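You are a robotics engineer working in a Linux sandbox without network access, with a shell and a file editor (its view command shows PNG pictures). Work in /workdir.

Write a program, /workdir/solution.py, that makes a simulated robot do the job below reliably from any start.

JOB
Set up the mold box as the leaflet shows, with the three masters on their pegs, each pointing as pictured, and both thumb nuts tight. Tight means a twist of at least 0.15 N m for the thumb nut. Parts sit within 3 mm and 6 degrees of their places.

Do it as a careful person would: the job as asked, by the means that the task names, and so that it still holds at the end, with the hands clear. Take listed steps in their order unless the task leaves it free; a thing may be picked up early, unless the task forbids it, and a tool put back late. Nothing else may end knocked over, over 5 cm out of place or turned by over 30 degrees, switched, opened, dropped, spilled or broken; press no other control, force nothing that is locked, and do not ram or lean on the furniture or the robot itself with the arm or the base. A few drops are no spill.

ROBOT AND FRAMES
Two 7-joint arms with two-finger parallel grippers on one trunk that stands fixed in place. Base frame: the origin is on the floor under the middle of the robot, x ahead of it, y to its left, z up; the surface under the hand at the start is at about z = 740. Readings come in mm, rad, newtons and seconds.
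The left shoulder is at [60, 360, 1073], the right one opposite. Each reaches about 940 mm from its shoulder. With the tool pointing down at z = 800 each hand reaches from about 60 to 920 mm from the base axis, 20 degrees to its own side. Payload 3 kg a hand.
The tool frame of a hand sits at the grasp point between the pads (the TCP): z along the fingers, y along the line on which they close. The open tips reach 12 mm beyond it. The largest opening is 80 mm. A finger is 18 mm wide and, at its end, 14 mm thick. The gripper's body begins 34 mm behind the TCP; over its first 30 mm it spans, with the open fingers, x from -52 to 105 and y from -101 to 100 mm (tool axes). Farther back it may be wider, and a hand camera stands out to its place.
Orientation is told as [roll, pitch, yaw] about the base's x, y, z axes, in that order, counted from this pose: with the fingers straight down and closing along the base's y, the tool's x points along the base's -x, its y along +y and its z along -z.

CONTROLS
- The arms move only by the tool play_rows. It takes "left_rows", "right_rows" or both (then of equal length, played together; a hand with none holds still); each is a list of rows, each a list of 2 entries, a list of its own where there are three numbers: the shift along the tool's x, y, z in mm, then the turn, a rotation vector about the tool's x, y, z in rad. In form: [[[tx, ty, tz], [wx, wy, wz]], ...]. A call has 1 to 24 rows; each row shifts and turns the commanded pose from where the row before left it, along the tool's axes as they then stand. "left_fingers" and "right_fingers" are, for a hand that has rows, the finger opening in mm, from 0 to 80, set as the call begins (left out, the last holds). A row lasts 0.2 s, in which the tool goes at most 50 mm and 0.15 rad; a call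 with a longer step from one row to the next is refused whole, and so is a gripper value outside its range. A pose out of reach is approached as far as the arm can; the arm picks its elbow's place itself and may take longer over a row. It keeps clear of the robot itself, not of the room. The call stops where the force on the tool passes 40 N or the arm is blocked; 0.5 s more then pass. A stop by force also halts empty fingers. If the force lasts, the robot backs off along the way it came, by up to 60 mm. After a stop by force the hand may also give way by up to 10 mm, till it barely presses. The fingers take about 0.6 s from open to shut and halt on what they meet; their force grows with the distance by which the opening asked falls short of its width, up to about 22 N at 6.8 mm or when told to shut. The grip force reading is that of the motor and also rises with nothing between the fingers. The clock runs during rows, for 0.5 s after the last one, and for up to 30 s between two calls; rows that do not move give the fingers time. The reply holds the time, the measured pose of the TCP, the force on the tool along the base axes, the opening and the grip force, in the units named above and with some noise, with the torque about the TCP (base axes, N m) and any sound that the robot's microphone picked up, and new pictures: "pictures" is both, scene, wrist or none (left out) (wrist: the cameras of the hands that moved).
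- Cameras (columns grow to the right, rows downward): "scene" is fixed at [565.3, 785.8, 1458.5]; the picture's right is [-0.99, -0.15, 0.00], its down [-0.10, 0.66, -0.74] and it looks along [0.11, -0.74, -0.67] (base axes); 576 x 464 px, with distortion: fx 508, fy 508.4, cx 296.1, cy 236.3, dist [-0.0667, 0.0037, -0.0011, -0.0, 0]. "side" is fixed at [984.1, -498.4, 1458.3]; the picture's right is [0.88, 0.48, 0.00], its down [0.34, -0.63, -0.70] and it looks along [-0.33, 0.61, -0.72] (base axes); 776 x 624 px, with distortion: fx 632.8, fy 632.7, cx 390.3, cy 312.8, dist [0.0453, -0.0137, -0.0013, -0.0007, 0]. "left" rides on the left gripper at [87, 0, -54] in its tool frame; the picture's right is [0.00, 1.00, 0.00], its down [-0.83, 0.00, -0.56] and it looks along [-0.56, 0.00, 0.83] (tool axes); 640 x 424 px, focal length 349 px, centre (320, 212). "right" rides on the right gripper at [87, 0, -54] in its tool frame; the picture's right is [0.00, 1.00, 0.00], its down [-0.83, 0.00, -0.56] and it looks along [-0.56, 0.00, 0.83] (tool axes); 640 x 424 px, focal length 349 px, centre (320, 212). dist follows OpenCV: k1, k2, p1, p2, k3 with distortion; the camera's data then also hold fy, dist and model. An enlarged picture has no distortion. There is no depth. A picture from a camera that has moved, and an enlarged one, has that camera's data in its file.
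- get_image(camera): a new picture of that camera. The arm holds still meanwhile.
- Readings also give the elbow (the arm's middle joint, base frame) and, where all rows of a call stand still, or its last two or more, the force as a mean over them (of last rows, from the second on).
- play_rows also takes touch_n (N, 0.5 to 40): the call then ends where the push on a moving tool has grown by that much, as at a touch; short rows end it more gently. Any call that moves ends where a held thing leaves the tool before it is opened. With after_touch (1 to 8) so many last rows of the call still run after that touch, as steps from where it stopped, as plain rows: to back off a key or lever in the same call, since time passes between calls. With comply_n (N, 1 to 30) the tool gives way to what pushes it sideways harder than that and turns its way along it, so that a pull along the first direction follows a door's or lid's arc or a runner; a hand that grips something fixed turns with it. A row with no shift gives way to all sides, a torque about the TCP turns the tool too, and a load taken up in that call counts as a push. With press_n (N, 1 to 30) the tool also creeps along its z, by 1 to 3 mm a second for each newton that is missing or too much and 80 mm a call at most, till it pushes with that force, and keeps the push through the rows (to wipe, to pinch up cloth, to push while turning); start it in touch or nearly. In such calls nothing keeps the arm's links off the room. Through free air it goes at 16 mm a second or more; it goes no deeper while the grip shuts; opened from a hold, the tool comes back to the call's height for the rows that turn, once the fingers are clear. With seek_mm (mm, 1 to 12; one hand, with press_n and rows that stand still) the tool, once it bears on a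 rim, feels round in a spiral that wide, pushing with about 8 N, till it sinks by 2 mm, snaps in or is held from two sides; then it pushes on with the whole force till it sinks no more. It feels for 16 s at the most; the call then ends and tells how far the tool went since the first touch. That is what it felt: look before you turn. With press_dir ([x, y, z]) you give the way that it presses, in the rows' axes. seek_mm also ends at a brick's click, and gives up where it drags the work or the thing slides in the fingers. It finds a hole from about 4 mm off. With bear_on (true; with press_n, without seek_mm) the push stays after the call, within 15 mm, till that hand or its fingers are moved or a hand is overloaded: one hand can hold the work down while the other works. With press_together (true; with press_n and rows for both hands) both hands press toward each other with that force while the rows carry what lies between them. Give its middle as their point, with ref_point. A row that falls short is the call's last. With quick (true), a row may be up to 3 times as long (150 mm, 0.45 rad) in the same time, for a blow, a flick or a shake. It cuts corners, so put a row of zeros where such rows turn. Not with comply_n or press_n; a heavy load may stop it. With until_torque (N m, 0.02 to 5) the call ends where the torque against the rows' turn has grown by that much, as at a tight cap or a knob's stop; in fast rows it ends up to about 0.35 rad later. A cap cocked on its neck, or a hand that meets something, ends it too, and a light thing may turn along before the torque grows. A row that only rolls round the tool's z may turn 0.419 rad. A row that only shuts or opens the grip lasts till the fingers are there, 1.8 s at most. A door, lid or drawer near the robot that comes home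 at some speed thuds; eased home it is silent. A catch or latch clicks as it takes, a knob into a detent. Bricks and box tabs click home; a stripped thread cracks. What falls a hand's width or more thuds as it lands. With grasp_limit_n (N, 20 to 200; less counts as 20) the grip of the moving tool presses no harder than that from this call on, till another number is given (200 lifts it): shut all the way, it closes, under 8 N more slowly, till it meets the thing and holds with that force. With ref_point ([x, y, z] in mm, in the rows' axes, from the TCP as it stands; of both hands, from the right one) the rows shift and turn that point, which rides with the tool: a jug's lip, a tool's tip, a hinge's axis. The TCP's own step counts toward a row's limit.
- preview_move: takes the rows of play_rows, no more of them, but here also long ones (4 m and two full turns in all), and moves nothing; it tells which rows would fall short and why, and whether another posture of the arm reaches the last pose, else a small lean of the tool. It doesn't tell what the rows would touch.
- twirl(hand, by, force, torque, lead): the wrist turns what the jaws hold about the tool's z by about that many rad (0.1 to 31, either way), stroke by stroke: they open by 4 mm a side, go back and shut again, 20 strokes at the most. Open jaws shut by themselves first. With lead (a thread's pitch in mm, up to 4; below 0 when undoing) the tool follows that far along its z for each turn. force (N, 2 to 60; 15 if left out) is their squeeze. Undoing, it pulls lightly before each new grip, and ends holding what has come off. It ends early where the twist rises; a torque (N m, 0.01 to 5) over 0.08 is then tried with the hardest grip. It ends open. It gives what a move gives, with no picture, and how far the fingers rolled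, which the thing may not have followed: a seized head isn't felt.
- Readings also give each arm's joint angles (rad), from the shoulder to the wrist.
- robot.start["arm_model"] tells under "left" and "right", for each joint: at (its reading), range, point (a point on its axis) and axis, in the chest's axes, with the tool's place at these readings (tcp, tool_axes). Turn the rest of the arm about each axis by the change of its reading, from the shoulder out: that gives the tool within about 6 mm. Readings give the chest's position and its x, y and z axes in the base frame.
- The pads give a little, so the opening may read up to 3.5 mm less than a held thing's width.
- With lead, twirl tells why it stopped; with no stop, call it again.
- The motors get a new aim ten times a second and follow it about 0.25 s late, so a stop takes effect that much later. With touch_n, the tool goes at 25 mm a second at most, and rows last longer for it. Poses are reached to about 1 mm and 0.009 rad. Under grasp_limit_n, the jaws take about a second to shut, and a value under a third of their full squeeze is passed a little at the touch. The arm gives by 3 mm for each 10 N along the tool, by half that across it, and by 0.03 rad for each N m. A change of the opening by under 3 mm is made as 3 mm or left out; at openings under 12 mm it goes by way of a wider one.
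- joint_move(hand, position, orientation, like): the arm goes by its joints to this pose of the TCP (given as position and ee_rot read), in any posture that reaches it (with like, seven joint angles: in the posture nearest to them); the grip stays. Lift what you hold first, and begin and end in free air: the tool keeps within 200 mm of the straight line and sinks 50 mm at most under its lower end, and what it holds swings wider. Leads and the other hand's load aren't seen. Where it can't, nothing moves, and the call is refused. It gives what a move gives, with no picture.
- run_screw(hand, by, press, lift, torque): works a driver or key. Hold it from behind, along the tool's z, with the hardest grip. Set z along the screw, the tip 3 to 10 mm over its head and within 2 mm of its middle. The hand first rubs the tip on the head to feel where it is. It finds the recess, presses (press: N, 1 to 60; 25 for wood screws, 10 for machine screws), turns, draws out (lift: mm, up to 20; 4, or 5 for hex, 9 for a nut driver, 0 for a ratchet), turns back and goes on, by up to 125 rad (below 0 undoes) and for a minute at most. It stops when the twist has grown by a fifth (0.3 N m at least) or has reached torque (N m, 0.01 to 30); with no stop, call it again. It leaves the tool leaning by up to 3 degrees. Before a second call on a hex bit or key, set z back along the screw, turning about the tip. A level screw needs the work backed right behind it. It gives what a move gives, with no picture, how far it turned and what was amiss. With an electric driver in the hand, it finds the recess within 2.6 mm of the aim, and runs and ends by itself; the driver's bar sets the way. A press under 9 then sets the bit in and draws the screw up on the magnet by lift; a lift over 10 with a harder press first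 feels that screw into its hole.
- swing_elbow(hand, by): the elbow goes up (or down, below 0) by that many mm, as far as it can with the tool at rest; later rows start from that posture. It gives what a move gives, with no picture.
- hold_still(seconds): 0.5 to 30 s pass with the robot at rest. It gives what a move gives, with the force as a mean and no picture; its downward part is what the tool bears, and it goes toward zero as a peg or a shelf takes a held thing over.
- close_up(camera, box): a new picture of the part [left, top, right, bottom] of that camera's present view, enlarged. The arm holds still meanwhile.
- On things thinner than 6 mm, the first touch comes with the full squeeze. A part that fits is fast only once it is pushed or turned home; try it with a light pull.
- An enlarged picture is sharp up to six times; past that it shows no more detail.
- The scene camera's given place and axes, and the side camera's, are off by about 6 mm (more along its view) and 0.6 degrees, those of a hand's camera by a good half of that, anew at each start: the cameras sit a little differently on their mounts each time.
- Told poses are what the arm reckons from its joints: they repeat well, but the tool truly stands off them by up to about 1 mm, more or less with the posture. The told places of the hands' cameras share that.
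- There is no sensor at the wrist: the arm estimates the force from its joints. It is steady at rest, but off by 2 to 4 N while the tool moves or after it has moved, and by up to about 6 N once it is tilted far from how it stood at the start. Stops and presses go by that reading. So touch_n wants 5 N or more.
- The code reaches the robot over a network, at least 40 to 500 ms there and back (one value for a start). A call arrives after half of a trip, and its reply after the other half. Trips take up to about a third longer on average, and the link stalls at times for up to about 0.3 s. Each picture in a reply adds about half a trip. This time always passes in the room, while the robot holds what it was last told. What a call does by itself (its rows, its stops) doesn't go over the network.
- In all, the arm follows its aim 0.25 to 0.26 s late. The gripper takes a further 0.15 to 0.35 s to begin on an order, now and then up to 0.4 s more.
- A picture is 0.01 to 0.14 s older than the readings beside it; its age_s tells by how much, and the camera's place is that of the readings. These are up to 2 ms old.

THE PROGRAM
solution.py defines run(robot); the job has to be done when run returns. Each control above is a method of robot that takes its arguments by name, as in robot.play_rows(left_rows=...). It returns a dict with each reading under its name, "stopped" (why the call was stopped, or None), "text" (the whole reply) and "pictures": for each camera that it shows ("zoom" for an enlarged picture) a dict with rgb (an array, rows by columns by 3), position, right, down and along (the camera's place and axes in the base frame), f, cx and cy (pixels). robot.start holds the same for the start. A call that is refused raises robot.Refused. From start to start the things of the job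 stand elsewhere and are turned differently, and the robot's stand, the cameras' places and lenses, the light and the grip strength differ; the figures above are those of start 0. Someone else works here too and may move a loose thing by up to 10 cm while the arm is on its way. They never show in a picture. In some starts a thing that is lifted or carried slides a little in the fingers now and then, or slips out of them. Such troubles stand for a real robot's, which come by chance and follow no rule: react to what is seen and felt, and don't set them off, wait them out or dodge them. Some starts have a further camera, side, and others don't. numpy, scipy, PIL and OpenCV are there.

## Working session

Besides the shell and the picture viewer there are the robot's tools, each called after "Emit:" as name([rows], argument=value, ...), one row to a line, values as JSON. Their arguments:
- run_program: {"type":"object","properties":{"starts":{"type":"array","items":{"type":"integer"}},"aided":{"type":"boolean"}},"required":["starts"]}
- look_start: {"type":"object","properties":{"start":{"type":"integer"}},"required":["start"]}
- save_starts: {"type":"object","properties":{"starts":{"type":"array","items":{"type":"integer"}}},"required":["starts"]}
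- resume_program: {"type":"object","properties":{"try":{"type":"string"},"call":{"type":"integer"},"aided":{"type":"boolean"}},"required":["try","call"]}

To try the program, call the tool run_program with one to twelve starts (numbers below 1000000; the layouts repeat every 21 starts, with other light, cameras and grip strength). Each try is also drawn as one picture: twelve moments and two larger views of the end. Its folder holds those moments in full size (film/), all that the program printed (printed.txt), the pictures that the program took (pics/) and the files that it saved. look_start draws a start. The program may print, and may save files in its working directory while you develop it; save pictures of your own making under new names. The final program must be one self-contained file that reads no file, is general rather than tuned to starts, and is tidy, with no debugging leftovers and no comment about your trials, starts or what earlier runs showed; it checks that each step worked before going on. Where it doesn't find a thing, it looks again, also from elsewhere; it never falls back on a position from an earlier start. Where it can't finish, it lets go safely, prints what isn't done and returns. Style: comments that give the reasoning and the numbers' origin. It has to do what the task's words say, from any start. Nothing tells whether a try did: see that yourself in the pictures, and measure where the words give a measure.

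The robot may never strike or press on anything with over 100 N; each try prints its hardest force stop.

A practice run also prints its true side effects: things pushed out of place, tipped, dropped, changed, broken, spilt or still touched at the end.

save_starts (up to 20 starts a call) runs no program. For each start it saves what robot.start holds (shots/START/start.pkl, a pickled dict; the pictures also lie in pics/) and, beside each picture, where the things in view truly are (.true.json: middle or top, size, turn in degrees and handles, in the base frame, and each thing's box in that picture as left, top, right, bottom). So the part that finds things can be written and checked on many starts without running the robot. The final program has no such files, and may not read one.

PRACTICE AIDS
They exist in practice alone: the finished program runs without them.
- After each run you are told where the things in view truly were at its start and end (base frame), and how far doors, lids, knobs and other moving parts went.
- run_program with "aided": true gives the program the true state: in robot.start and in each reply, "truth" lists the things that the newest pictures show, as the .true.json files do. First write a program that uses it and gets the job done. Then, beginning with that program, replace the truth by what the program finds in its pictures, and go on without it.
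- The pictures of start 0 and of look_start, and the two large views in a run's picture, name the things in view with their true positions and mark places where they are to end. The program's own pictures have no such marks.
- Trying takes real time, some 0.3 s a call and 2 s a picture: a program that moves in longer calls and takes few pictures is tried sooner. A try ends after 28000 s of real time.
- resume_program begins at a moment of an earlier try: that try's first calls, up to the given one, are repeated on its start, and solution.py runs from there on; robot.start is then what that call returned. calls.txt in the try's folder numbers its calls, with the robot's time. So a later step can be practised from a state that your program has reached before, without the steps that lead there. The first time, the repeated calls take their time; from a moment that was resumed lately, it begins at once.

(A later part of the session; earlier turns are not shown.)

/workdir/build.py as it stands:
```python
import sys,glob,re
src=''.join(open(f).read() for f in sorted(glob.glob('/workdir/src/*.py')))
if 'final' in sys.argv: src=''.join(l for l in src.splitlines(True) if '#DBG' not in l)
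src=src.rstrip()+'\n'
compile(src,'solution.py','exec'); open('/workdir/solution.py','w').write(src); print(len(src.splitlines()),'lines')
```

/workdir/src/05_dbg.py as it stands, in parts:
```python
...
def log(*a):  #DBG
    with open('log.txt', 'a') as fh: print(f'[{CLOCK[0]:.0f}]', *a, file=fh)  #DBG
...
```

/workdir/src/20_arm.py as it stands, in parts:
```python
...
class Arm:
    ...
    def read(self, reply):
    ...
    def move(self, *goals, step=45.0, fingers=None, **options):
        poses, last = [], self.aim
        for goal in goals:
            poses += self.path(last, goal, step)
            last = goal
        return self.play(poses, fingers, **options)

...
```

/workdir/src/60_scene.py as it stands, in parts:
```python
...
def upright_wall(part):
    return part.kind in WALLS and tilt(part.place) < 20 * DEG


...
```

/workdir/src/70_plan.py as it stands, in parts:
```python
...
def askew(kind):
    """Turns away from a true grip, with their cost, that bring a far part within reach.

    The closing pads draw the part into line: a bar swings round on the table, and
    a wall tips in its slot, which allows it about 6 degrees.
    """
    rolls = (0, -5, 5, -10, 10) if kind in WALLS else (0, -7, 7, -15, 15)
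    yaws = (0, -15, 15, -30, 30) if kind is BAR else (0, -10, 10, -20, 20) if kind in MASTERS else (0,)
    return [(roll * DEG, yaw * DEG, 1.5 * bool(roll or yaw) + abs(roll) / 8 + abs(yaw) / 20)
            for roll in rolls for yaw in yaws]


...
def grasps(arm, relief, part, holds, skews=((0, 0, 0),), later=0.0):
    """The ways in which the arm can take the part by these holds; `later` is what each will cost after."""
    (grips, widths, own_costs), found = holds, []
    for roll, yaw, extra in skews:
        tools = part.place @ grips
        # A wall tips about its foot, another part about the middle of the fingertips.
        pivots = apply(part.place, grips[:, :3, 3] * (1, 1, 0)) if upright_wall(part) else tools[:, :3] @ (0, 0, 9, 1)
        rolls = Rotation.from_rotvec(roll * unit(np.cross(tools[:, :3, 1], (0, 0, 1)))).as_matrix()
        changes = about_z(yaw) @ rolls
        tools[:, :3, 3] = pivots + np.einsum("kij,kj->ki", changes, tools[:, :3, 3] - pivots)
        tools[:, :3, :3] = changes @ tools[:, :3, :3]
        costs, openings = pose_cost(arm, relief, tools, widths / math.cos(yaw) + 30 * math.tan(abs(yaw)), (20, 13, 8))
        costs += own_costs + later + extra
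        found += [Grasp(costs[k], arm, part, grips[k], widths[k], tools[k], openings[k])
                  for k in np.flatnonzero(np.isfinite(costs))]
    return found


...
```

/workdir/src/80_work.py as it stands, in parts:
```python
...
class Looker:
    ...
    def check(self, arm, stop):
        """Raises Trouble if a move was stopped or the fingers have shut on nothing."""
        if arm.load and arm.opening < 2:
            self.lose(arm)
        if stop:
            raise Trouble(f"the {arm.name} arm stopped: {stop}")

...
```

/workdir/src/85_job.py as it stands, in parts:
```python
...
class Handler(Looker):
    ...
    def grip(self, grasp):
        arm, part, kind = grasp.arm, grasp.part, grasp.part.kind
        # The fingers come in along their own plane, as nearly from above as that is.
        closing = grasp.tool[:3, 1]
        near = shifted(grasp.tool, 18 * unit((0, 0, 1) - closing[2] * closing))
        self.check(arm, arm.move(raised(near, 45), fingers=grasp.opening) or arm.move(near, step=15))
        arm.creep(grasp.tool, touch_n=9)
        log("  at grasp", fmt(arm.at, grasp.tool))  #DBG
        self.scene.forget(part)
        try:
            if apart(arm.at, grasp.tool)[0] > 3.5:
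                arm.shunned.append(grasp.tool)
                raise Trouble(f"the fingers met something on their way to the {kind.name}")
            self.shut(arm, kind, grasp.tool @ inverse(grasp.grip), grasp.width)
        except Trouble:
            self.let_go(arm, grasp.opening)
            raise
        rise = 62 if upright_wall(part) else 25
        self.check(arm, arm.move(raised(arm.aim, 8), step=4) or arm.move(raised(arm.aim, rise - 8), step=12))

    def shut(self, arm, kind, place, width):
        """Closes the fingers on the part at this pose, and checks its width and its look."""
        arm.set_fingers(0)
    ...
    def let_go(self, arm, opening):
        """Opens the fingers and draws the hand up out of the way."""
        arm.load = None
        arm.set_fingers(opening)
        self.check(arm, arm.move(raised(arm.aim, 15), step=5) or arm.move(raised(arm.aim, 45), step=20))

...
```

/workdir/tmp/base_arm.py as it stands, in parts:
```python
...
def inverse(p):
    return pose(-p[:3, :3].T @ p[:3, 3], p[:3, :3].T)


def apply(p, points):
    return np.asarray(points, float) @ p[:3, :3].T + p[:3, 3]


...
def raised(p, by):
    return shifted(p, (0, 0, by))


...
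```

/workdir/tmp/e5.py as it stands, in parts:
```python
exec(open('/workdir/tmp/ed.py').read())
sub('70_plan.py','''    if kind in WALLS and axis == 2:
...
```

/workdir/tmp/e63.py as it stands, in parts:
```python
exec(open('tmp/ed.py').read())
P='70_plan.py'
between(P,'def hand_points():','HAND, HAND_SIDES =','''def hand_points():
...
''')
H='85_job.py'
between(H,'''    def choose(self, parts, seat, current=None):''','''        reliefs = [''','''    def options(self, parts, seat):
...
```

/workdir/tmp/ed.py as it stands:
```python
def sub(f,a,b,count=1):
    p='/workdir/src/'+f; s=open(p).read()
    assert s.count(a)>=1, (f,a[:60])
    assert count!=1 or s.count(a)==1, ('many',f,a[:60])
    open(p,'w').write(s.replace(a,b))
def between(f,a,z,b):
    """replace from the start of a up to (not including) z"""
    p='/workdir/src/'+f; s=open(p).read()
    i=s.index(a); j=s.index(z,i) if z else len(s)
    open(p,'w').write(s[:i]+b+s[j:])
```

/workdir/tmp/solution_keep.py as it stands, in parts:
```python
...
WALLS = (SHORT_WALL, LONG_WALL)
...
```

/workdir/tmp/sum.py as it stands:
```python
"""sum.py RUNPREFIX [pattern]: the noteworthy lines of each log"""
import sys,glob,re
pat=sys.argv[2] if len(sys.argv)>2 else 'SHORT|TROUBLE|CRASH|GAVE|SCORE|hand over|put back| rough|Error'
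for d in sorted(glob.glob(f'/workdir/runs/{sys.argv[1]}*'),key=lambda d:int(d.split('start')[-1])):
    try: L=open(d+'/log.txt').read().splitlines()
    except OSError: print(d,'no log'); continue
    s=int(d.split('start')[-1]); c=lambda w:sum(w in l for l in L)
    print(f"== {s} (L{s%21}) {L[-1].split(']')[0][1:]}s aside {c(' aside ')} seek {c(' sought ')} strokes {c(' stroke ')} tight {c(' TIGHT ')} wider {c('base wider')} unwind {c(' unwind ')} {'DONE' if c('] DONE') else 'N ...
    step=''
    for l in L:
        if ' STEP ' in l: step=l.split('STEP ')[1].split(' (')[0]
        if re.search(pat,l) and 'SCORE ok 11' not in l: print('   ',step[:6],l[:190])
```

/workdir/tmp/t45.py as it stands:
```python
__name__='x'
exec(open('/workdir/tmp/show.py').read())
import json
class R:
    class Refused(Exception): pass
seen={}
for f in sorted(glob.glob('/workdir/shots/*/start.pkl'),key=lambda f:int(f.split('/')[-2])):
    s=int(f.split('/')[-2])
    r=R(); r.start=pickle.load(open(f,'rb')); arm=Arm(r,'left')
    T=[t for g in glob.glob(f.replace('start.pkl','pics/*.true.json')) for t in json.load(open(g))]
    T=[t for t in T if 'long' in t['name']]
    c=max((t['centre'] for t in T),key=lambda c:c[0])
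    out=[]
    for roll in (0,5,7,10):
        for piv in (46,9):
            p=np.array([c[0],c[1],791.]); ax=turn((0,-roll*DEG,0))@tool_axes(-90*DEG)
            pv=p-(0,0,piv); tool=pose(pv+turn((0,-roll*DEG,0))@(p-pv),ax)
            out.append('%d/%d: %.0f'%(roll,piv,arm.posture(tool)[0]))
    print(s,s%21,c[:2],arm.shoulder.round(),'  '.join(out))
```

```bash
cd /workdir && export OMP_NUM_THREADS=1 OPENBLAS_NUM_THREADS=1 && head -c 400 $(ls shots/5/pics/*.true.json | head -1); echo; sed -i "s/for t in json.load(open(g))\]/for t in (lambda j: j if isinstance(j,list) else next(v for v in j.values() if isinstance(v,list) and v and isinstance(v[0],dict)) if any(isinstance(v,list) and v and isinstance(v[0],dict) for v in j.values()) else [])(json.load(open(g)))]/" tmp/t45.py; python tmp/t45.py | sort -k3 | tail -8; grep -n "def wall\|WALL" src/40_parts.py | sed -n 1,30p; grep -n "class Kind" -A62 src/40_parts.py
```

```text
{"time_s": 0.0, "things": [{"name": "mold base", "centre": [831.0, 151.0, 779.0], "size": [204.0, 136.0, 79.0], "yaw": -76.0, "tilt": 0, "foot_top_z": [740.0, 819.0], "box": [217, 225, 377, 325]}, {"name": "heart master", "centre": [652.0, 131.0, 748.0], "size": [28.0, 25.0, 16.0], "yaw": -68.0, "tilt": 0, "foot_top_z": [740.0, 756.0], "box": [269, 156, 292, 182]}, {"name": "star master", "centre"
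25 4 [836.0, 340.0] [  60.  360. 1073.] 0/46: 27  0/9: 27  5/46: 48  5/9: 45  7/46: 56  7/9: 51  10/46: 67  10/9: 61
28 7 [836.0, 340.0] [  60.  360. 1073.] 0/46: 27  0/9: 27  5/46: 48  5/9: 45  7/46: 56  7/9: 51  10/46: 67  10/9: 61
9 9 [836.0, 440.0] [  60.  360. 1073.] 0/46: 23  0/9: 23  5/46: 44  5/9: 40  7/46: 51  7/9: 47  10/46: 63  10/9: 57
2 2 [836.0, 440.0] [  60.  360. 1073.] 0/46: 23  0/9: 23  5/46: 44  5/9: 40  7/46: 52  7/9: 47  10/46: 63  10/9: 57
23 2 [836.0, 440.0] [  60.  360. 1073.] 0/46: 23  0/9: 23  5/46: 44  5/9: 41  7/46: 52  7/9: 47  10/46: 63  10/9: 57
30 9 [836.0, 440.0] [  60.  360. 1073.] 0/46: 23  0/9: 23  5/46: 44  5/9: 41  7/46: 52  7/9: 47  10/46: 63  10/9: 57
5 5 [886.0, 390.0] [  60.  360. 1073.] 0/46: -23  0/9: -23  5/46: -2  5/9: -5  7/46: 6  7/9: 1  10/46: 17  10/9: 11
26 5 [886.0, 390.0] [  60.  360. 1073.] 0/46: -23  0/9: -23  5/46: -2  5/9: -6  7/46: 6  7/9: 1  10/46: 17  10/9: 11
9:SHORT_WALL_X, LONG_WALL_Y, GROOVE_DEPTH = 56.0, 36.0, 8.0
10:WALL_HEIGHT, WALL_THICKNESS = 48.0, 5.0
11:WALL_TOP = WALL_HEIGHT - GROOVE_DEPTH
12:BAR_TOP = WALL_TOP + 9.5
29:    x, y, w = SHORT_WALL_X, LONG_WALL_Y, 2.9  # half a groove's width at its rim
136:def wall(name, colour, length, slot_x, slots_up):
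140:                 [(length / 2, 0), (length / 2, WALL_HEIGHT)]]
142:        half = (half * (1, -1) + (0, WALL_HEIGHT))[::-1]
143:    prism = Prism(mirrored(half), -WALL_THICKNESS / 2, WALL_THICKNESS / 2, UPRIGHT)
175:SHORT_WALL = wall("short wall", "white", 110, LONG_WALL_Y, True)
176:LONG_WALL = wall("long wall", "teal", 180, SHORT_WALL_X, False)
177:WALLS = (SHORT_WALL, LONG_WALL)
93:class Kind(Shape):
94-    """A sort of loose part. Its frame lies in its underside, on its hole's axis.
95-
96-    `alike` are the turns that leave it the same for the job, `looks` those that
97-    only its socket tells apart.
98-    """
99-
100-    def __init__(self, name, colour, prisms, ways, gap=1.5, markings=(), alike=(), looks=()):
101-        super().__init__(prisms, gap, colour, markings)
102-        self.name, self.alike, self.looks = name, [np.eye(4), *alike], [np.eye(4), *looks]
103-        self.middle = (self.corners.min(0) + self.corners.max(0)) / 2
104-        self.radius = np.linalg.norm(self.corners - self.middle, axis=1).max()
105-        self.points = np.r_[self.edges[:, :3], self.corners].astype(np.float32)
106-        self.holds = self.centred(*(np.array(column) for column in zip(*ways)))
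107-        self.grips, self.widths, self.costs = self.holds
108-
109-    def centred(self, grips, costs):
110-        """Those grips that have some of the part between the pads, moved along their closing
111-        lines to its middle; with their widths and costs."""
112-        # The pads are 18 mm wide, and reach from 6 mm behind the TCP to 11 beyond.
113-        x, y, z = np.moveaxis((self.points - grips[:, None, :3, 3]) @ grips[:, :3, :3], -1, 0)
114-        between = (np.abs(x) < 9) & (z > -6) & (z < 11)
115-        low, high = np.where(between, y, 99).min(1), np.where(between, y, -99).max(1)
116-        grips[:, :3, 3] += grips[:, :3, 1] * ((low + high) / 2)[:, None]
117-        return [column[high > low] for column in (grips, high - low, costs)]
118-
119-
120-def master(name, colour, outline, holds, depths=(8, 10.5, 13.5), fold=1):
121-    """A master is 16 mm high, points along its +y and has a square socket underneath."""
122-    ways = [way for degrees, y, cost in holds for way in flank_jaws(degrees, (0, y, 8), depths, cost)]
123-    turns = [pose(axes=about_z(2 * math.pi * k / fold)) for k in range(fold)]
124-    return Kind(name, colour, [Prism(outline, 0, 16)], ways, 1.5,
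125-                [marking(rectangle(-3.22, 3.22, -3.22, 3.22), 0, 0.8, -1)],
126-                looks=turns[1:] + [t @ pose((0, 0, 16), turn((0, math.pi, 0))) for t in turns])
127-
128-
129-def heart_outline():
130-    """The classic heart curve, 28 mm wide; the socket is 3.1 mm nearer the tip than its origin."""
131-    t = np.linspace(0, 2 * math.pi, 40, endpoint=False)
132-    y = 13 * np.cos(t) - 5 * np.cos(2 * t) - 2 * np.cos(3 * t) - np.cos(4 * t)
133-    return np.c_[14 * np.sin(t) ** 3, -0.875 * y - 3.1]
134-
135-
136-def wall(name, colour, length, slot_x, slots_up):
137-    """Slots go half way through and are chamfered where they open."""
138-    slot = np.array([(2.85 + 2, 0), (2.85, 2.5), (2.85, 24)])
139-    half = np.r_[slot * (-1, 1) + (slot_x, 0), slot[::-1] + (slot_x, 0),
140-                 [(length / 2, 0), (length / 2, WALL_HEIGHT)]]
141-    if slots_up:
142-        half = (half * (1, -1) + (0, WALL_HEIGHT))[::-1]
143-    prism = Prism(mirrored(half), -WALL_THICKNESS / 2, WALL_THICKNESS / 2, UPRIGHT)
144-    ways = []
145-    for side in (-1, 1):
146-        # Held 20 mm off its middle, a wall lets the finger's root pass the stud beside it,
147-        # and the camera sees its near end.
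148-        for x in (20,) if slots_up else (20, 35):
149-            ways += flank_jaws(90, (side * x, 0, 24), (22, 25), far_side=1.5)
150-        # A wall that lies flat can only be taken across its height.
151-        for face in (-1, 1):
152-            for x in (0, length / 2 - 30, length / 2 - 9):
153-                ways += jaws((0, 0, 1), (0, face, 0), (side * x, 0, 24), (6, 10.5))
154-    return Kind(name, colour, [prism], ways, 2.5, alike=[HALF_TURN])
155-
```

```bash
cd /workdir && export OMP_NUM_THREADS=1 OPENBLAS_NUM_THREADS=1 && cat > tmp/e1.py <<'EOF'
exec(open('/workdir/tmp/ed.py').read())
sub('70_plan.py','''    The closing pads draw the part into line: a bar swings round on the table, and
    a wall tips in its slot, which allows it about 6 degrees.
    """
    rolls = (0, -5, 5, -10, 10) if kind in WALLS else (0, -7, 7, -15, 15)
''','''    The closing pads draw the part into line: a bar swings round on the table, and
    a wall does so as it comes out of its slot.
    """
    rolls = (0, -5, 5, -11, 11) if kind in WALLS else (0, -7, 7, -15, 15)
''')
sub('70_plan.py','''        # A wall tips about its foot, another part about the middle of the fingertips.
        pivots = apply(part.place, grips[:, :3, 3] * (1, 1, 0)) if upright_wall(part) else tools[:, :3] @ (0, 0, 9, 1)
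''','''        # The fingertips stay where they are: a wall that they drew aside would wedge in its slot.
        pivots = tools[:, :3] @ (0, 0, 9, 1)
''')
sub('85_job.py','''            self.shut(arm, kind, grasp.tool @ inverse(grasp.grip), grasp.width)
        except Trouble:
            self.let_go(arm, grasp.opening)
            raise
        rise = 62 if upright_wall(part) else 25
        self.check(arm, arm.move(raised(arm.aim, 8), step=4) or arm.move(raised(arm.aim, rise - 8), step=12))
''','''            self.shut(arm, kind, grasp.tool @ inverse(grasp.grip), grasp.width)
            # Gently, till the part is free: a wall stands 9 mm deep in its slot.
            self.check(arm, arm.move(raised(arm.aim, 16 if upright_wall(part) else 8), step=4, touch_n=20))
            log("  lifted", arm.force, arm.torque)  #DBG
        except Trouble:
            self.let_go(arm, grasp.opening)
            raise
        self.check(arm, arm.move(raised(arm.aim, 46 if upright_wall(part) else 17), step=12))
''')
EOF
python tmp/e1.py; python build.py; grep -n "STEP\|grasp long" runs/023_start110/log.txt | head -20
```

```text
2535 lines
41:[112] STEP star (0.0 0.0 0.0 | 0.0 0.0 0.0)
74:[229] STEP heart (-34.0 0.0 0.0 | 0.0 0.0 180.0)
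97:[272] STEP drop (34.0 0.0 0.0 | 0.0 0.0 0.0)
126:[360] STEP short wall (-56.0 0.0 -8.0 | -0.0 -0.0 -90.0)
146:[401] STEP short wall (56.0 0.0 -8.0 | 0.0 0.0 90.0)
167:[446] STEP long wall (0.0 36.0 -8.0 | 0.0 0.0 0.0)
168:[446]  grasp long wall left cost 0.0 grip (20.0 0.0 46.0 | 0.0 0.0 180.0) open 25
188:[495] STEP long wall (-0.0 -36.0 -8.0 | 0.0 0.0 180.0)
189:[495]  grasp long wall left cost 3.5 grip (20.0 0.0 46.0 | 0.0 0.0 180.0) open 25
211:[544] STEP clamp bar (-75.0 0.0 40.0 | -0.0 -0.0 -90.0)
239:[640] STEP clamp bar (75.0 0.0 40.0 | 0.0 0.0 90.0)
258:[684] STEP thumb nut (-75.0 0.0 49.5 | 0.0 0.0 180.0)
293:[883] STEP thumb nut (75.0 0.0 49.5 | 0.0 0.0 0.0)
```

Emit:
run_program(starts=[131,118,119,120,121,122,123,124,125,127,152,173])

```text
start 131: the program ran to its end; ended at 1143 s after 656 calls; force stops 0; side effects: none; picture: runs/025_start131/film.png
truly, at the start (base frame, mm): mold base middle [831.0, 151.0, 779.0], turned -76.0 degrees; heart master middle [652.0, 131.0, 748.0], turned -68.0 degrees; star master middle [588.0, 140.0, 748.0], turned 83.0 degrees; drop master middle [863.0, -156.0, 756.0], turned -64.0 degrees; short wall middle [724.0, 390.0, 769.0], turned -90.0 degrees; long wall middle [778.0, 390.0, 769.0], turned -90.0 degrees; clamp bar middle [802.0, -206.0, 751.0], turned -77.0 degrees; short wall middle [832.0, 390.0, 769.0], turned -90.0 degrees; long wall middle [886.0, 390.0, 769.0], turned -90.0 degrees; clamp bar middle [722.0, -228.0, 747.0], turned -65.0 degrees; thumb nut middle [685.0, 206.0, 747.0], turned -139.0 degrees; thumb nut middle [620.0, -52.0, 747.0], turned 94.0 degrees
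truly, at the end (base frame, mm): mold base middle [767.0, 166.0, 779.0], turned -108.0 degrees; heart master middle [778.0, 198.0, 764.0], turned -108.0 degrees; star master middle [769.0, 166.0, 764.0], turned -108.0 degrees; drop master middle [759.0, 133.0, 764.0], turned -108.0 degrees; short wall middle [784.0, 220.0, 772.0], turned -18.0 degrees; long wall middle [733.0, 177.0, 772.0], turned -108.0 degrees; clamp bar middle [790.0, 237.0, 799.0], turned 162.0 degrees; short wall middle [750.0, 113.0, 772.0], turned -18.0 degrees; long wall middle [801.0, 155.0, 772.0], turned -108.0 degrees; clamp bar middle [744.0, 96.0, 799.0], turned 162.0 degrees; thumb nut middle [790.0, 238.0, 813.0], turned 44.0 degrees; thumb nut middle [744.0, 95.0, 813.0], turned 163.0 degrees
Trying again: the long wall slipped out of the fingers
Trying again: the clamp bar slipped out of the fingers
The mold box is set up and both thumb nuts are tight.

start 118: the program ran to its end; ended at 1142 s after 595 calls; force stops 0; side effects: none; picture: runs/025_start118/film.png
truly, at the start (base frame, mm): mold base middle [785.0, 21.0, 779.0], turned 173.0 degrees; heart master middle [623.0, -259.0, 748.0], turned -161.0 degrees; star master middle [567.0, -208.0, 748.0], turned 110.0 degrees; drop master middle [692.0, -136.0, 756.0], turned -100.0 degrees; short wall middle [674.0, 290.0, 769.0], turned -90.0 degrees; long wall middle [728.0, 290.0, 769.0], turned -90.0 degrees; clamp bar middle [586.0, -104.0, 747.0], turned -142.0 degrees; short wall middle [782.0, 290.0, 769.0], turned -90.0 degrees; long wall middle [836.0, 290.0, 769.0], turned -90.0 degrees; clamp bar middle [892.0, -240.0, 747.0], turned 89.0 degrees; thumb nut middle [715.0, -202.0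, 755.0], turned -27.0 degrees; thumb nut middle [600.0, 112.0, 747.0], turned 110.0 degrees
truly, at the end (base frame, mm): mold base middle [697.0, 32.0, 779.0], turned 179.0 degrees; heart master middle [731.0, 31.0, 764.0], turned 179.0 degrees; star master middle [698.0, 30.0, 764.0], turned 179.0 degrees; drop master middle [663.0, 30.0, 764.0], turned 179.0 degrees; short wall middle [754.0, 31.0, 772.0], turned -91.0 degrees; long wall middle [698.0, 68.0, 772.0], turned 179.0 degrees; clamp bar middle [772.0, 30.0, 799.0], turned -91.0 degrees; short wall middle [642.0, 33.0, 772.0], turned -91.0 degrees; long wall middle [697.0, -4.0, 772.0], turned -1.0 degrees; clamp bar middle [622.0, 34.0, 799.0], turned 89.0 degrees; thumb nut middle [622.0, 34.0, 813.0], turned 16.0 degrees; thumb nut middle [772.0, 30.0, 813.0], turned -48.0 degrees
Trying again: the thumb nut slipped out of the fingers
Trying again: the short wall slipped out of the fingers
Trying again: the clamp bar isn't in the fingers as it should be
Trying again: the clamp bar can't be gripped where it lies
The mold box is set up and both thumb nuts are tight.

start 119: the program ran to its end; ended at 1007 s after 604 calls; force stops 0; side effects: none; picture: runs/025_start119/film.png
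truly, at the start (base frame, mm): mold base middle [529.0, 310.0, 779.0], turned -91.0 degrees; heart master middle [578.0, -74.0, 753.0], turned 85.0 degrees; star master middle [664.0, 197.0, 748.0], turned 170.0 degrees; drop master middle [714.0, -215.0, 748.0], turned 56.0 degrees; short wall middle [624.0, 390.0, 769.0], turned -90.0 degrees; long wall middle [678.0, 390.0, 769.0], turned -90.0 degrees; clamp bar middle [749.0, 64.0, 747.0], turned 74.0 degrees; short wall middle [732.0, 390.0, 769.0], turned -90.0 degrees; long wall middle [786.0, 390.0, 769.0], turned -90.0 degrees; clamp bar middle [579.0, 68.0, 747.0], turned -10.0 degrees; thumb nut middle [826.0, -160.0, 747.0], turned 142.0 degrees; thumb nut middle [544.0, -60.0, 747.0], turned 167.0 degrees
truly, at the end (base frame, mm): mold base middle [529.0, 309.0, 779.0], turned -92.0 degrees; heart master middle [531.0, 343.0, 764.0], turned -92.0 degrees; star master middle [531.0, 310.0, 764.0], turned -92.0 degrees; drop master middle [531.0, 276.0, 764.0], turned -92.0 degrees; short wall middle [531.0, 365.0, 772.0], turned -2.0 degrees; long wall middle [565.0, 309.0, 772.0], turned -92.0 degrees; clamp bar middle [527.0, 235.0, 799.0], turned 178.0 degrees; short wall middle [528.0, 253.0, 772.0], turned -2.0 degrees; long wall middle [493.0, 311.0, 772.0], turned -92.0 degrees; clamp bar middle [531.0, 384.0, 799.0], turned -2.0 degrees; thumb nut middle [527.0, 234.0, 813.0], turned 123.0 degrees; thumb nut middle [531.0, 384.0, 813.0], turned -171.0 degrees
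The mold box is set up and both thumb nuts are tight.

start 120: the program ran to its end; ended at 1064 s after 555 calls; force stops 0; side effects: none; picture: runs/025_start120/film.png
truly, at the start (base frame, mm): mold base middle [700.0, 63.0, 779.0], turned -84.0 degrees; heart master middle [695.0, -94.0, 756.0], turned -96.0 degrees; star master middle [848.0, -310.0, 748.0], turned 106.0 degrees; drop master middle [492.0, -146.0, 748.0], turned 6.0 degrees; short wall middle [624.0, 290.0, 769.0], turned -90.0 degrees; long wall middle [678.0, 290.0, 769.0], turned -90.0 degrees; clamp bar middle [553.0, 35.0, 747.0], turned 156.0 degrees; short wall middle [732.0, 290.0, 769.0], turned -90.0 degrees; long wall middle [786.0, 290.0, 769.0], turned -90.0 degrees; clamp bar middle [780.0, -142.0, 758.0], turned 81.0 degrees; thumb nut middle [848.0, 16.0, 747.0], turned 167.0 degrees; thumb nut middle [711.0, -204.0, 755.0], turned -132.0 degrees
truly, at the end (base frame, mm): mold base middle [700.0, 62.0, 779.0], turned -84.0 degrees; heart master middle [697.0, 97.0, 764.0], turned -84.0 degrees; star master middle [702.0, 62.0, 764.0], turned -84.0 degrees; drop master middle [707.0, 29.0, 764.0], turned -84.0 degrees; short wall middle [706.0, 7.0, 772.0], turned -174.0 degrees; long wall middle [665.0, 58.0, 772.0], turned -84.0 degrees; clamp bar middle [692.0, 137.0, 799.0], turned 7.0 degrees; short wall middle [694.0, 118.0, 772.0], turned 6.0 degrees; long wall middle [736.0, 67.0, 772.0], turned -83.0 degrees; clamp bar middle [708.0, -13.0, 799.0], turned -173.0 degrees; thumb nut middle [692.0, 137.0, 813.0], turned -116.0 degrees; thumb nut middle [709.0, -12.0, 813.0], turned 149.0 degrees
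Trying again: the long wall slipped out of the fingers
Trying again: the clamp bar slipped out of the fingers
Trying again: the clamp bar can't be gripped where it lies
The mold box is set up and both thumb nuts are tight.

start 121: the program ran to its end; ended at 943 s after 546 calls; force stops 0; side effects: none; picture: runs/025_start121/film.png
truly, at the start (base frame, mm): mold base middle [590.0, 180.0, 779.0], turned -13.0 degrees; heart master middle [767.0, 57.0, 756.0], turned -116.0 degrees; star master middle [871.0, -51.0, 748.0], turned 48.0 degrees; drop master middle [818.0, 0.0, 753.0], turned 179.0 degrees; short wall middle [624.0, 440.0, 769.0], turned -90.0 degrees; long wall middle [678.0, 440.0, 769.0], turned -90.0 degrees; clamp bar middle [563.0, -4.0, 747.0], turned 95.0 degrees; short wall middle [732.0, 440.0, 769.0], turned -90.0 degrees; long wall middle [786.0, 440.0, 769.0], turned -90.0 degrees; clamp bar middle [677.0, -143.0, 751.0], turned 47.0 degrees; thumb nut middle [705.0, -24.0, 755.0], turned 73.0 degrees; thumb nut middle [766.0, 108.0, 747.0], turned -156.0 degrees
truly, at the end (base frame, mm): mold base middle [586.0, 179.0, 779.0], turned -14.0 degrees; heart master middle [553.0, 188.0, 764.0], turned -16.0 degrees; star master middle [586.0, 181.0, 764.0], turned -14.0 degrees; drop master middle [619.0, 174.0, 764.0], turned -15.0 degrees; short wall middle [640.0, 166.0, 772.0], turned -104.0 degrees; long wall middle [594.0, 214.0, 772.0], turned -14.0 degrees; clamp bar middle [658.0, 162.0, 799.0], turned 77.0 degrees; short wall middle [531.0, 193.0, 772.0], turned -104.0 degrees; long wall middle [577.0, 145.0, 772.0], turned -14.0 degrees; clamp bar middle [513.0, 198.0, 799.0], turned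 76.0 degrees; thumb nut middle [658.0, 161.0, 813.0], turned 107.0 degrees; thumb nut middle [513.0, 197.0, 813.0], turned -30.0 degrees
Trying again: the short wall is not in its seat
The mold box is set up and both thumb nuts are tight.

start 122: the program ran to its end; ended at 1029 s after 556 calls; force stops 0; side effects: none; picture: runs/025_start122/film.png
truly, at the start (base frame, mm): mold base middle [747.0, 86.0, 779.0], turned 167.0 degrees; heart master middle [524.0, -3.0, 748.0], turned -15.0 degrees; star master middle [627.0, -202.0, 756.0], turned -40.0 degrees; drop master middle [552.0, -226.0, 748.0], turned -48.0 degrees; short wall middle [624.0, 340.0, 769.0], turned -90.0 degrees; long wall middle [678.0, 340.0, 769.0], turned -90.0 degrees; clamp bar middle [796.0, -57.0, 752.0], turned -26.0 degrees; short wall middle [732.0, 340.0, 769.0], turned -90.0 degrees; long wall middle [786.0, 340.0, 769.0], turned -90.0 degrees; clamp bar middle [691.0, -150.0, 758.0], turned -90.0 degrees; thumb nut middle [695.0, -273.0, 747.0], turned -156.0 degrees; thumb nut middle [635.0, -122.0, 755.0], turned -65.0 degrees
truly, at the end (base frame, mm): mold base middle [713.0, 92.0, 779.0], turned 169.0 degrees; heart master middle [746.0, 85.0, 764.0], turned 169.0 degrees; star master middle [713.0, 91.0, 764.0], turned 169.0 degrees; drop master middle [679.0, 96.0, 764.0], turned 169.0 degrees; short wall middle [768.0, 81.0, 772.0], turned -101.0 degrees; long wall middle [720.0, 127.0, 772.0], turned -11.0 degrees; clamp bar middle [640.0, 107.0, 799.0], turned 79.0 degrees; short wall middle [658.0, 103.0, 772.0], turned -101.0 degrees; long wall middle [706.0, 56.0, 772.0], turned -11.0 degrees; clamp bar middle [786.0,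 77.0, 799.0], turned -101.0 degrees; thumb nut middle [639.0, 107.0, 813.0], turned -18.0 degrees; thumb nut middle [786.0, 77.0, 813.0], turned -28.0 degrees
The mold box is set up and both thumb nuts are tight.

start 123: the program ran to its end; ended at 944 s after 563 calls; force stops 0; side effects: none; picture: runs/025_start123/film.png
truly, at the start (base frame, mm): mold base middle [738.0, 11.0, 779.0], turned 116.0 degrees; heart master middle [714.0, -190.0, 756.0], turned 96.0 degrees; star master middle [501.0, -164.0, 748.0], turned 10.0 degrees; drop master middle [744.0, -316.0, 756.0], turned -113.0 degrees; short wall middle [624.0, 240.0, 769.0], turned -90.0 degrees; long wall middle [678.0, 240.0, 769.0], turned -90.0 degrees; clamp bar middle [528.0, -243.0, 747.0], turned -2.0 degrees; short wall middle [732.0, 240.0, 769.0], turned -90.0 degrees; long wall middle [786.0, 240.0, 769.0], turned -90.0 degrees; clamp bar middle [530.0, -61.0, 747.0], turned 48.0 degrees; thumb nut middle [620.0, -406.0, 747.0], turned 116.0 degrees; thumb nut middle [855.0, -266.0, 747.0], turned 19.0 degrees
truly, at the end (base frame, mm): mold base middle [711.0, 6.0, 779.0], turned 108.0 degrees; heart master middle [722.0, -27.0, 764.0], turned 108.0 degrees; star master middle [710.0, 5.0, 764.0], turned 108.0 degrees; drop master middle [698.0, 37.0, 764.0], turned 108.0 degrees; short wall middle [729.0, -48.0, 772.0], turned 18.0 degrees; long wall middle [745.0, 17.0, 772.0], turned -72.0 degrees; clamp bar middle [735.0, -66.0, 799.0], turned -162.0 degrees; short wall middle [694.0, 59.0, 772.0], turned 18.0 degrees; long wall middle [677.0, -5.0, 772.0], turned -72.0 degrees; clamp bar middle [688.0, 76.0, 799.0], turned 18.0 degrees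; thumb nut middle [735.0, -66.0, 813.0], turned -12.0 degrees; thumb nut middle [688.0, 77.0, 813.0], turned 105.0 degrees
The mold box is set up and both thumb nuts are tight.

start 124: the program ran to its end; ended at 919 s after 513 calls; force stops 0; side effects: none; picture: runs/025_start124/film.png
truly, at the start (base frame, mm): mold base middle [618.0, 199.0, 779.0], turned -171.0 degrees; heart master middle [525.0, -102.0, 748.0], turned 124.0 degrees; star master middle [532.0, 314.0, 748.0], turned -10.0 degrees; drop master middle [526.0, 7.0, 748.0], turned 139.0 degrees; short wall middle [624.0, 440.0, 769.0], turned -90.0 degrees; long wall middle [678.0, 440.0, 769.0], turned -90.0 degrees; clamp bar middle [701.0, -161.0, 751.0], turned 51.0 degrees; short wall middle [732.0, 440.0, 769.0], turned -90.0 degrees; long wall middle [786.0, 440.0, 769.0], turned -90.0 degrees; clamp bar middle [793.0, 201.0, 747.0], turned -78.0 degrees; thumb nut middle [772.0, 110.0, 747.0], turned 79.0 degrees; thumb nut middle [719.0, 34.0, 755.0], turned 42.0 degrees
truly, at the end (base frame, mm): mold base middle [616.0, 198.0, 779.0], turned -171.0 degrees; heart master middle [650.0, 204.0, 764.0], turned -171.0 degrees; star master middle [616.0, 197.0, 764.0], turned -171.0 degrees; drop master middle [583.0, 190.0, 764.0], turned -172.0 degrees; short wall middle [672.0, 207.0, 772.0], turned -81.0 degrees; long wall middle [622.0, 163.0, 772.0], turned 9.0 degrees; clamp bar middle [543.0, 186.0, 799.0], turned 99.0 degrees; short wall middle [561.0, 190.0, 772.0], turned -81.0 degrees; long wall middle [611.0, 234.0, 772.0], turned -171.0 degrees; clamp bar middle [690.0, 210.0, 799.0], turned -81.0 degrees; thumb nut middle [542.0, 187.0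, 813.0], turned 142.0 degrees; thumb nut middle [690.0, 210.0, 813.0], turned 138.0 degrees
The mold box is set up and both thumb nuts are tight.

start 125: the program ran to its end; ended at 1067 s after 603 calls; force stops 0; side effects: none; picture: runs/025_start125/film.png
truly, at the start (base frame, mm): mold base middle [692.0, 104.0, 779.0], turned -107.0 degrees; heart master middle [484.0, -88.0, 748.0], turned -170.0 degrees; star master middle [833.0, 149.0, 748.0], turned -169.0 degrees; drop master middle [840.0, 27.0, 748.0], turned 158.0 degrees; short wall middle [624.0, 340.0, 769.0], turned -90.0 degrees; long wall middle [678.0, 340.0, 769.0], turned -90.0 degrees; clamp bar middle [593.0, -194.0, 751.0], turned 68.0 degrees; short wall middle [732.0, 340.0, 769.0], turned -90.0 degrees; long wall middle [786.0, 340.0, 769.0], turned -90.0 degrees; clamp bar middle [685.0, -110.0, 758.0], turned -106.0 degrees; thumb nut middle [754.0, -124.0, 755.0], turned 50.0 degrees; thumb nut middle [509.0, 137.0, 747.0], turned -122.0 degrees
truly, at the end (base frame, mm): mold base middle [693.0, 104.0, 779.0], turned -107.0 degrees; heart master middle [703.0, 136.0, 764.0], turned -107.0 degrees; star master middle [694.0, 104.0, 764.0], turned -107.0 degrees; drop master middle [686.0, 71.0, 764.0], turned -108.0 degrees; short wall middle [709.0, 157.0, 772.0], turned -17.0 degrees; long wall middle [727.0, 93.0, 772.0], turned -107.0 degrees; clamp bar middle [671.0, 33.0, 799.0], turned 163.0 degrees; short wall middle [677.0, 50.0, 772.0], turned -17.0 degrees; long wall middle [659.0, 114.0, 772.0], turned -107.0 degrees; clamp bar middle [715.0, 175.0, 799.0], turned -17.0 degrees; thumb nut middle [671.0, 32.0, 813.0], turned 101.0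 degrees; thumb nut middle [715.0, 175.0, 813.0], turned -117.0 degrees
Trying again: the star is not where it was
Trying again: the drop slipped out of the fingers
Trying again: the short wall is not in its seat
Trying again: the short wall is not in its seat
The mold box is set up and both thumb nuts are tight.

start 127: the program ran to its end; ended at 1057 s after 504 calls; force stops 0; side effects: none; picture: runs/025_start127/film.png
truly, at the start (base frame, mm): mold base middle [608.0, 104.0, 779.0], turned 142.0 degrees; heart master middle [480.0, -87.0, 748.0], turned 144.0 degrees; star master middle [812.0, 20.0, 748.0], turned 123.0 degrees; drop master middle [771.0, -261.0, 748.0], turned -61.0 degrees; short wall middle [624.0, 340.0, 769.0], turned -90.0 degrees; long wall middle [678.0, 340.0, 769.0], turned -90.0 degrees; clamp bar middle [752.0, -164.0, 759.0], turned 38.0 degrees; short wall middle [732.0, 340.0, 769.0], turned -90.0 degrees; long wall middle [786.0, 340.0, 769.0], turned -90.0 degrees; clamp bar middle [603.0, -238.0, 750.0], turned -67.0 degrees; thumb nut middle [660.0, -127.0, 755.0], turned -124.0 degrees; thumb nut middle [606.0, -74.0, 755.0], turned -70.0 degrees
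truly, at the end (base frame, mm): mold base middle [605.0, 102.0, 779.0], turned 143.0 degrees; heart master middle [632.0, 81.0, 764.0], turned 143.0 degrees; star master middle [605.0, 101.0, 764.0], turned 143.0 degrees; drop master middle [576.0, 120.0, 764.0], turned 143.0 degrees; short wall middle [650.0, 68.0, 772.0], turned -127.0 degrees; long wall middle [627.0, 130.0, 772.0], turned -37.0 degrees; clamp bar middle [665.0, 58.0, 799.0], turned 53.0 degrees; short wall middle [560.0, 135.0, 772.0], turned -127.0 degrees; long wall middle [583.0, 73.0, 772.0], turned -37.0 degrees; clamp bar middle [546.0, 147.0, 799.0], turned -127.0 degrees; thumb nut middle [545.0, 147.0, 813.0], turned -96.0 degrees; thumb nut middle [665.0, 57.0, 813.0], turned -169.0 degrees
The mold box is set up and both thumb nuts are tight.

start 152: the program ran to its end; ended at 975 s after 577 calls; force stops 0; side effects: none; picture: runs/025_start152/film.png
truly, at the start (base frame, mm): mold base middle [831.0, 151.0, 779.0], turned -76.0 degrees; heart master middle [652.0, 131.0, 748.0], turned -68.0 degrees; star master middle [588.0, 141.0, 748.0], turned 83.0 degrees; drop master middle [863.0, -156.0, 756.0], turned -64.0 degrees; short wall middle [724.0, 390.0, 769.0], turned -90.0 degrees; long wall middle [778.0, 390.0, 769.0], turned -90.0 degrees; clamp bar middle [802.0, -206.0, 751.0], turned -77.0 degrees; short wall middle [832.0, 390.0, 769.0], turned -90.0 degrees; long wall middle [886.0, 390.0, 769.0], turned -90.0 degrees; clamp bar middle [722.0, -228.0, 747.0], turned -65.0 degrees; thumb nut middle [685.0, 206.0, 747.0], turned -139.0 degrees; thumb nut middle [620.0, -52.0, 747.0], turned 94.0 degrees
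truly, at the end (base frame, mm): mold base middle [763.0, 166.0, 779.0], turned -106.0 degrees; heart master middle [773.0, 199.0, 764.0], turned -107.0 degrees; star master middle [764.0, 166.0, 764.0], turned -107.0 degrees; drop master middle [756.0, 133.0, 764.0], turned -107.0 degrees; short wall middle [779.0, 220.0, 772.0], turned -16.0 degrees; long wall middle [798.0, 156.0, 772.0], turned -106.0 degrees; clamp bar middle [742.0, 95.0, 799.0], turned 163.0 degrees; short wall middle [748.0, 112.0, 772.0], turned -16.0 degrees; long wall middle [729.0, 176.0, 772.0], turned -106.0 degrees; clamp bar middle [784.0, 239.0, 799.0], turned -16.0 degrees; thumb nut middle [784.0, 238.0, 813.0], turned -172.0 degrees; thumb nut middle [742.0, 94.0, 813.0], turned 156.0 degrees
The mold box is set up and both thumb nuts are tight.

start 173: the program ran to its end; ended at 1036 s after 551 calls; force stops 0; side effects: none; picture: runs/025_start173/film.png
truly, at the start (base frame, mm): mold base middle [831.0, 151.0, 779.0], turned -76.0 degrees; heart master middle [652.0, 131.0, 748.0], turned -68.0 degrees; star master middle [588.0, 141.0, 748.0], turned 83.0 degrees; drop master middle [863.0, -156.0, 756.0], turned -64.0 degrees; short wall middle [724.0, 390.0, 769.0], turned -90.0 degrees; long wall middle [778.0, 390.0, 769.0], turned -90.0 degrees; clamp bar middle [802.0, -206.0, 751.0], turned -77.0 degrees; short wall middle [832.0, 390.0, 769.0], turned -90.0 degrees; long wall middle [886.0, 390.0, 769.0], turned -90.0 degrees; clamp bar middle [722.0, -228.0, 747.0], turned -65.0 degrees; thumb nut middle [685.0, 206.0, 747.0], turned -139.0 degrees; thumb nut middle [620.0, -52.0, 747.0], turned 94.0 degrees
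truly, at the end (base frame, mm): mold base middle [758.0, 149.0, 779.0], turned -106.0 degrees; heart master middle [768.0, 182.0, 764.0], turned -105.0 degrees; star master middle [759.0, 149.0, 764.0], turned -106.0 degrees; drop master middle [752.0, 116.0, 764.0], turned -106.0 degrees; short wall middle [774.0, 203.0, 772.0], turned -16.0 degrees; long wall middle [793.0, 140.0, 772.0], turned -106.0 degrees; clamp bar middle [738.0, 78.0, 799.0], turned -16.0 degrees; short wall middle [743.0, 96.0, 772.0], turned -16.0 degrees; long wall middle [724.0, 160.0, 772.0], turned -106.0 degrees; clamp bar middle [779.0, 221.0, 799.0], turned -16.0 degrees; thumb nut middle [738.0, 77.0, 813.0], turned -172.0 degrees; thumb nut middle [779.0, 221.0, 813.0], turned -149.0 degrees
The mold box is set up and both thumb nuts are tight.
```

```bash
cd /workdir && cp solution.py tmp/solution_025.py; python tmp/sum.py 025 | cut -c1-150; grep -h lifted runs/025_*/log.txt | tr -d '[]' | awk '{f=sqrt($3*$3+$4*$4+$5*$5); if (f>4) print}'
```

```text
== 118 (L13) 1137s aside 2 seek 1 strokes 17 tight 2 wider 0 unwind 5 DONE
     [108] TROUBLE the thumb nut slipped out of the fingers 
    short  [434] TROUBLE the short wall slipped out of the fingers 
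    clamp  [701] TROUBLE the clamp bar isn't in the fingers as it should be 
    clamp  [712]  rough
    clamp  [712] TROUBLE the clamp bar can't be gripped where it lies 
== 119 (L14) 1006s aside 3 seek 1 strokes 19 tight 2 wider 0 unwind 5 DONE
    heart [214]  put back heart
== 120 (L15) 1060s aside 2 seek 1 strokes 18 tight 2 wider 0 unwind 4 DONE
    long w [385] TROUBLE the long wall slipped out of the fingers 
    clamp  [510] TROUBLE the clamp bar slipped out of the fingers 
    clamp  [567]  rough
    clamp  [567] TROUBLE the clamp bar can't be gripped where it lies 
== 121 (L16) 938s aside 1 seek 2 strokes 19 tight 2 wider 0 unwind 1 DONE
    drop [218]    SHORT left (-43.0 -121.4 95.9 | 16.9 -7.9 -53.0) [-2.625  0.068  2.704  2.389 -2.873 -0.569 -2.342] left hand out of reach, approach
    short  [364] TROUBLE the short wall is not in its seat 
== 122 (L17) 1023s aside 1 seek 2 strokes 19 tight 2 wider 0 unwind 3 DONE
== 123 (L18) 941s aside 2 seek 4 strokes 19 tight 2 wider 0 unwind 2 DONE
== 124 (L19) 914s aside 1 seek 1 strokes 19 tight 2 wider 0 unwind 1 DONE
== 125 (L20) 1063s aside 2 seek 5 strokes 18 tight 2 wider 0 unwind 2 DONE
    star [92] TROUBLE the star is not where it was 
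    drop [227] TROUBLE the drop slipped out of the fingers 
    short  [354] TROUBLE the short wall is not in its seat 
    short  [445] TROUBLE the short wall is not in its seat 
== 127 (L1) 1054s aside 1 seek 0 strokes 18 tight 2 wider 1 unwind 2 DONE
== 131 (L5) 1138s aside 4 seek 0 strokes 20 tight 2 wider 0 unwind 4 DONE
    long w [452] TROUBLE the long wall slipped out of the fingers 
    clamp  [576] TROUBLE the clamp bar slipped out of the fingers 
== 152 (L5) 972s aside 4 seek 1 strokes 18 tight 2 wider 0 unwind 1 DONE
== 173 (L5) 1031s aside 2 seek 1 strokes 18 tight 2 wider 0 unwind 1 DONE
536   lifted  0.1  0.3 -4.1 -0.02  0.16 -0.09
401   lifted  2.1  1.3 -3.3  0.27  0.4  -0.17
191   lifted -3.  -1.2 -3.1  0.03 -0.46 -0.23
577   lifted -3.4  0.3 -2.3  0.08 -0.25 -0.09
484   lifted -6.4 -5.3 -8.8  0.64  0.4  -0.19
381   lifted -0.1 -2.4 -3.8  0.24  0.01 -0.11
468   lifted  1.5 -2.1 -3.1  0.27 -0.06  0.16
```

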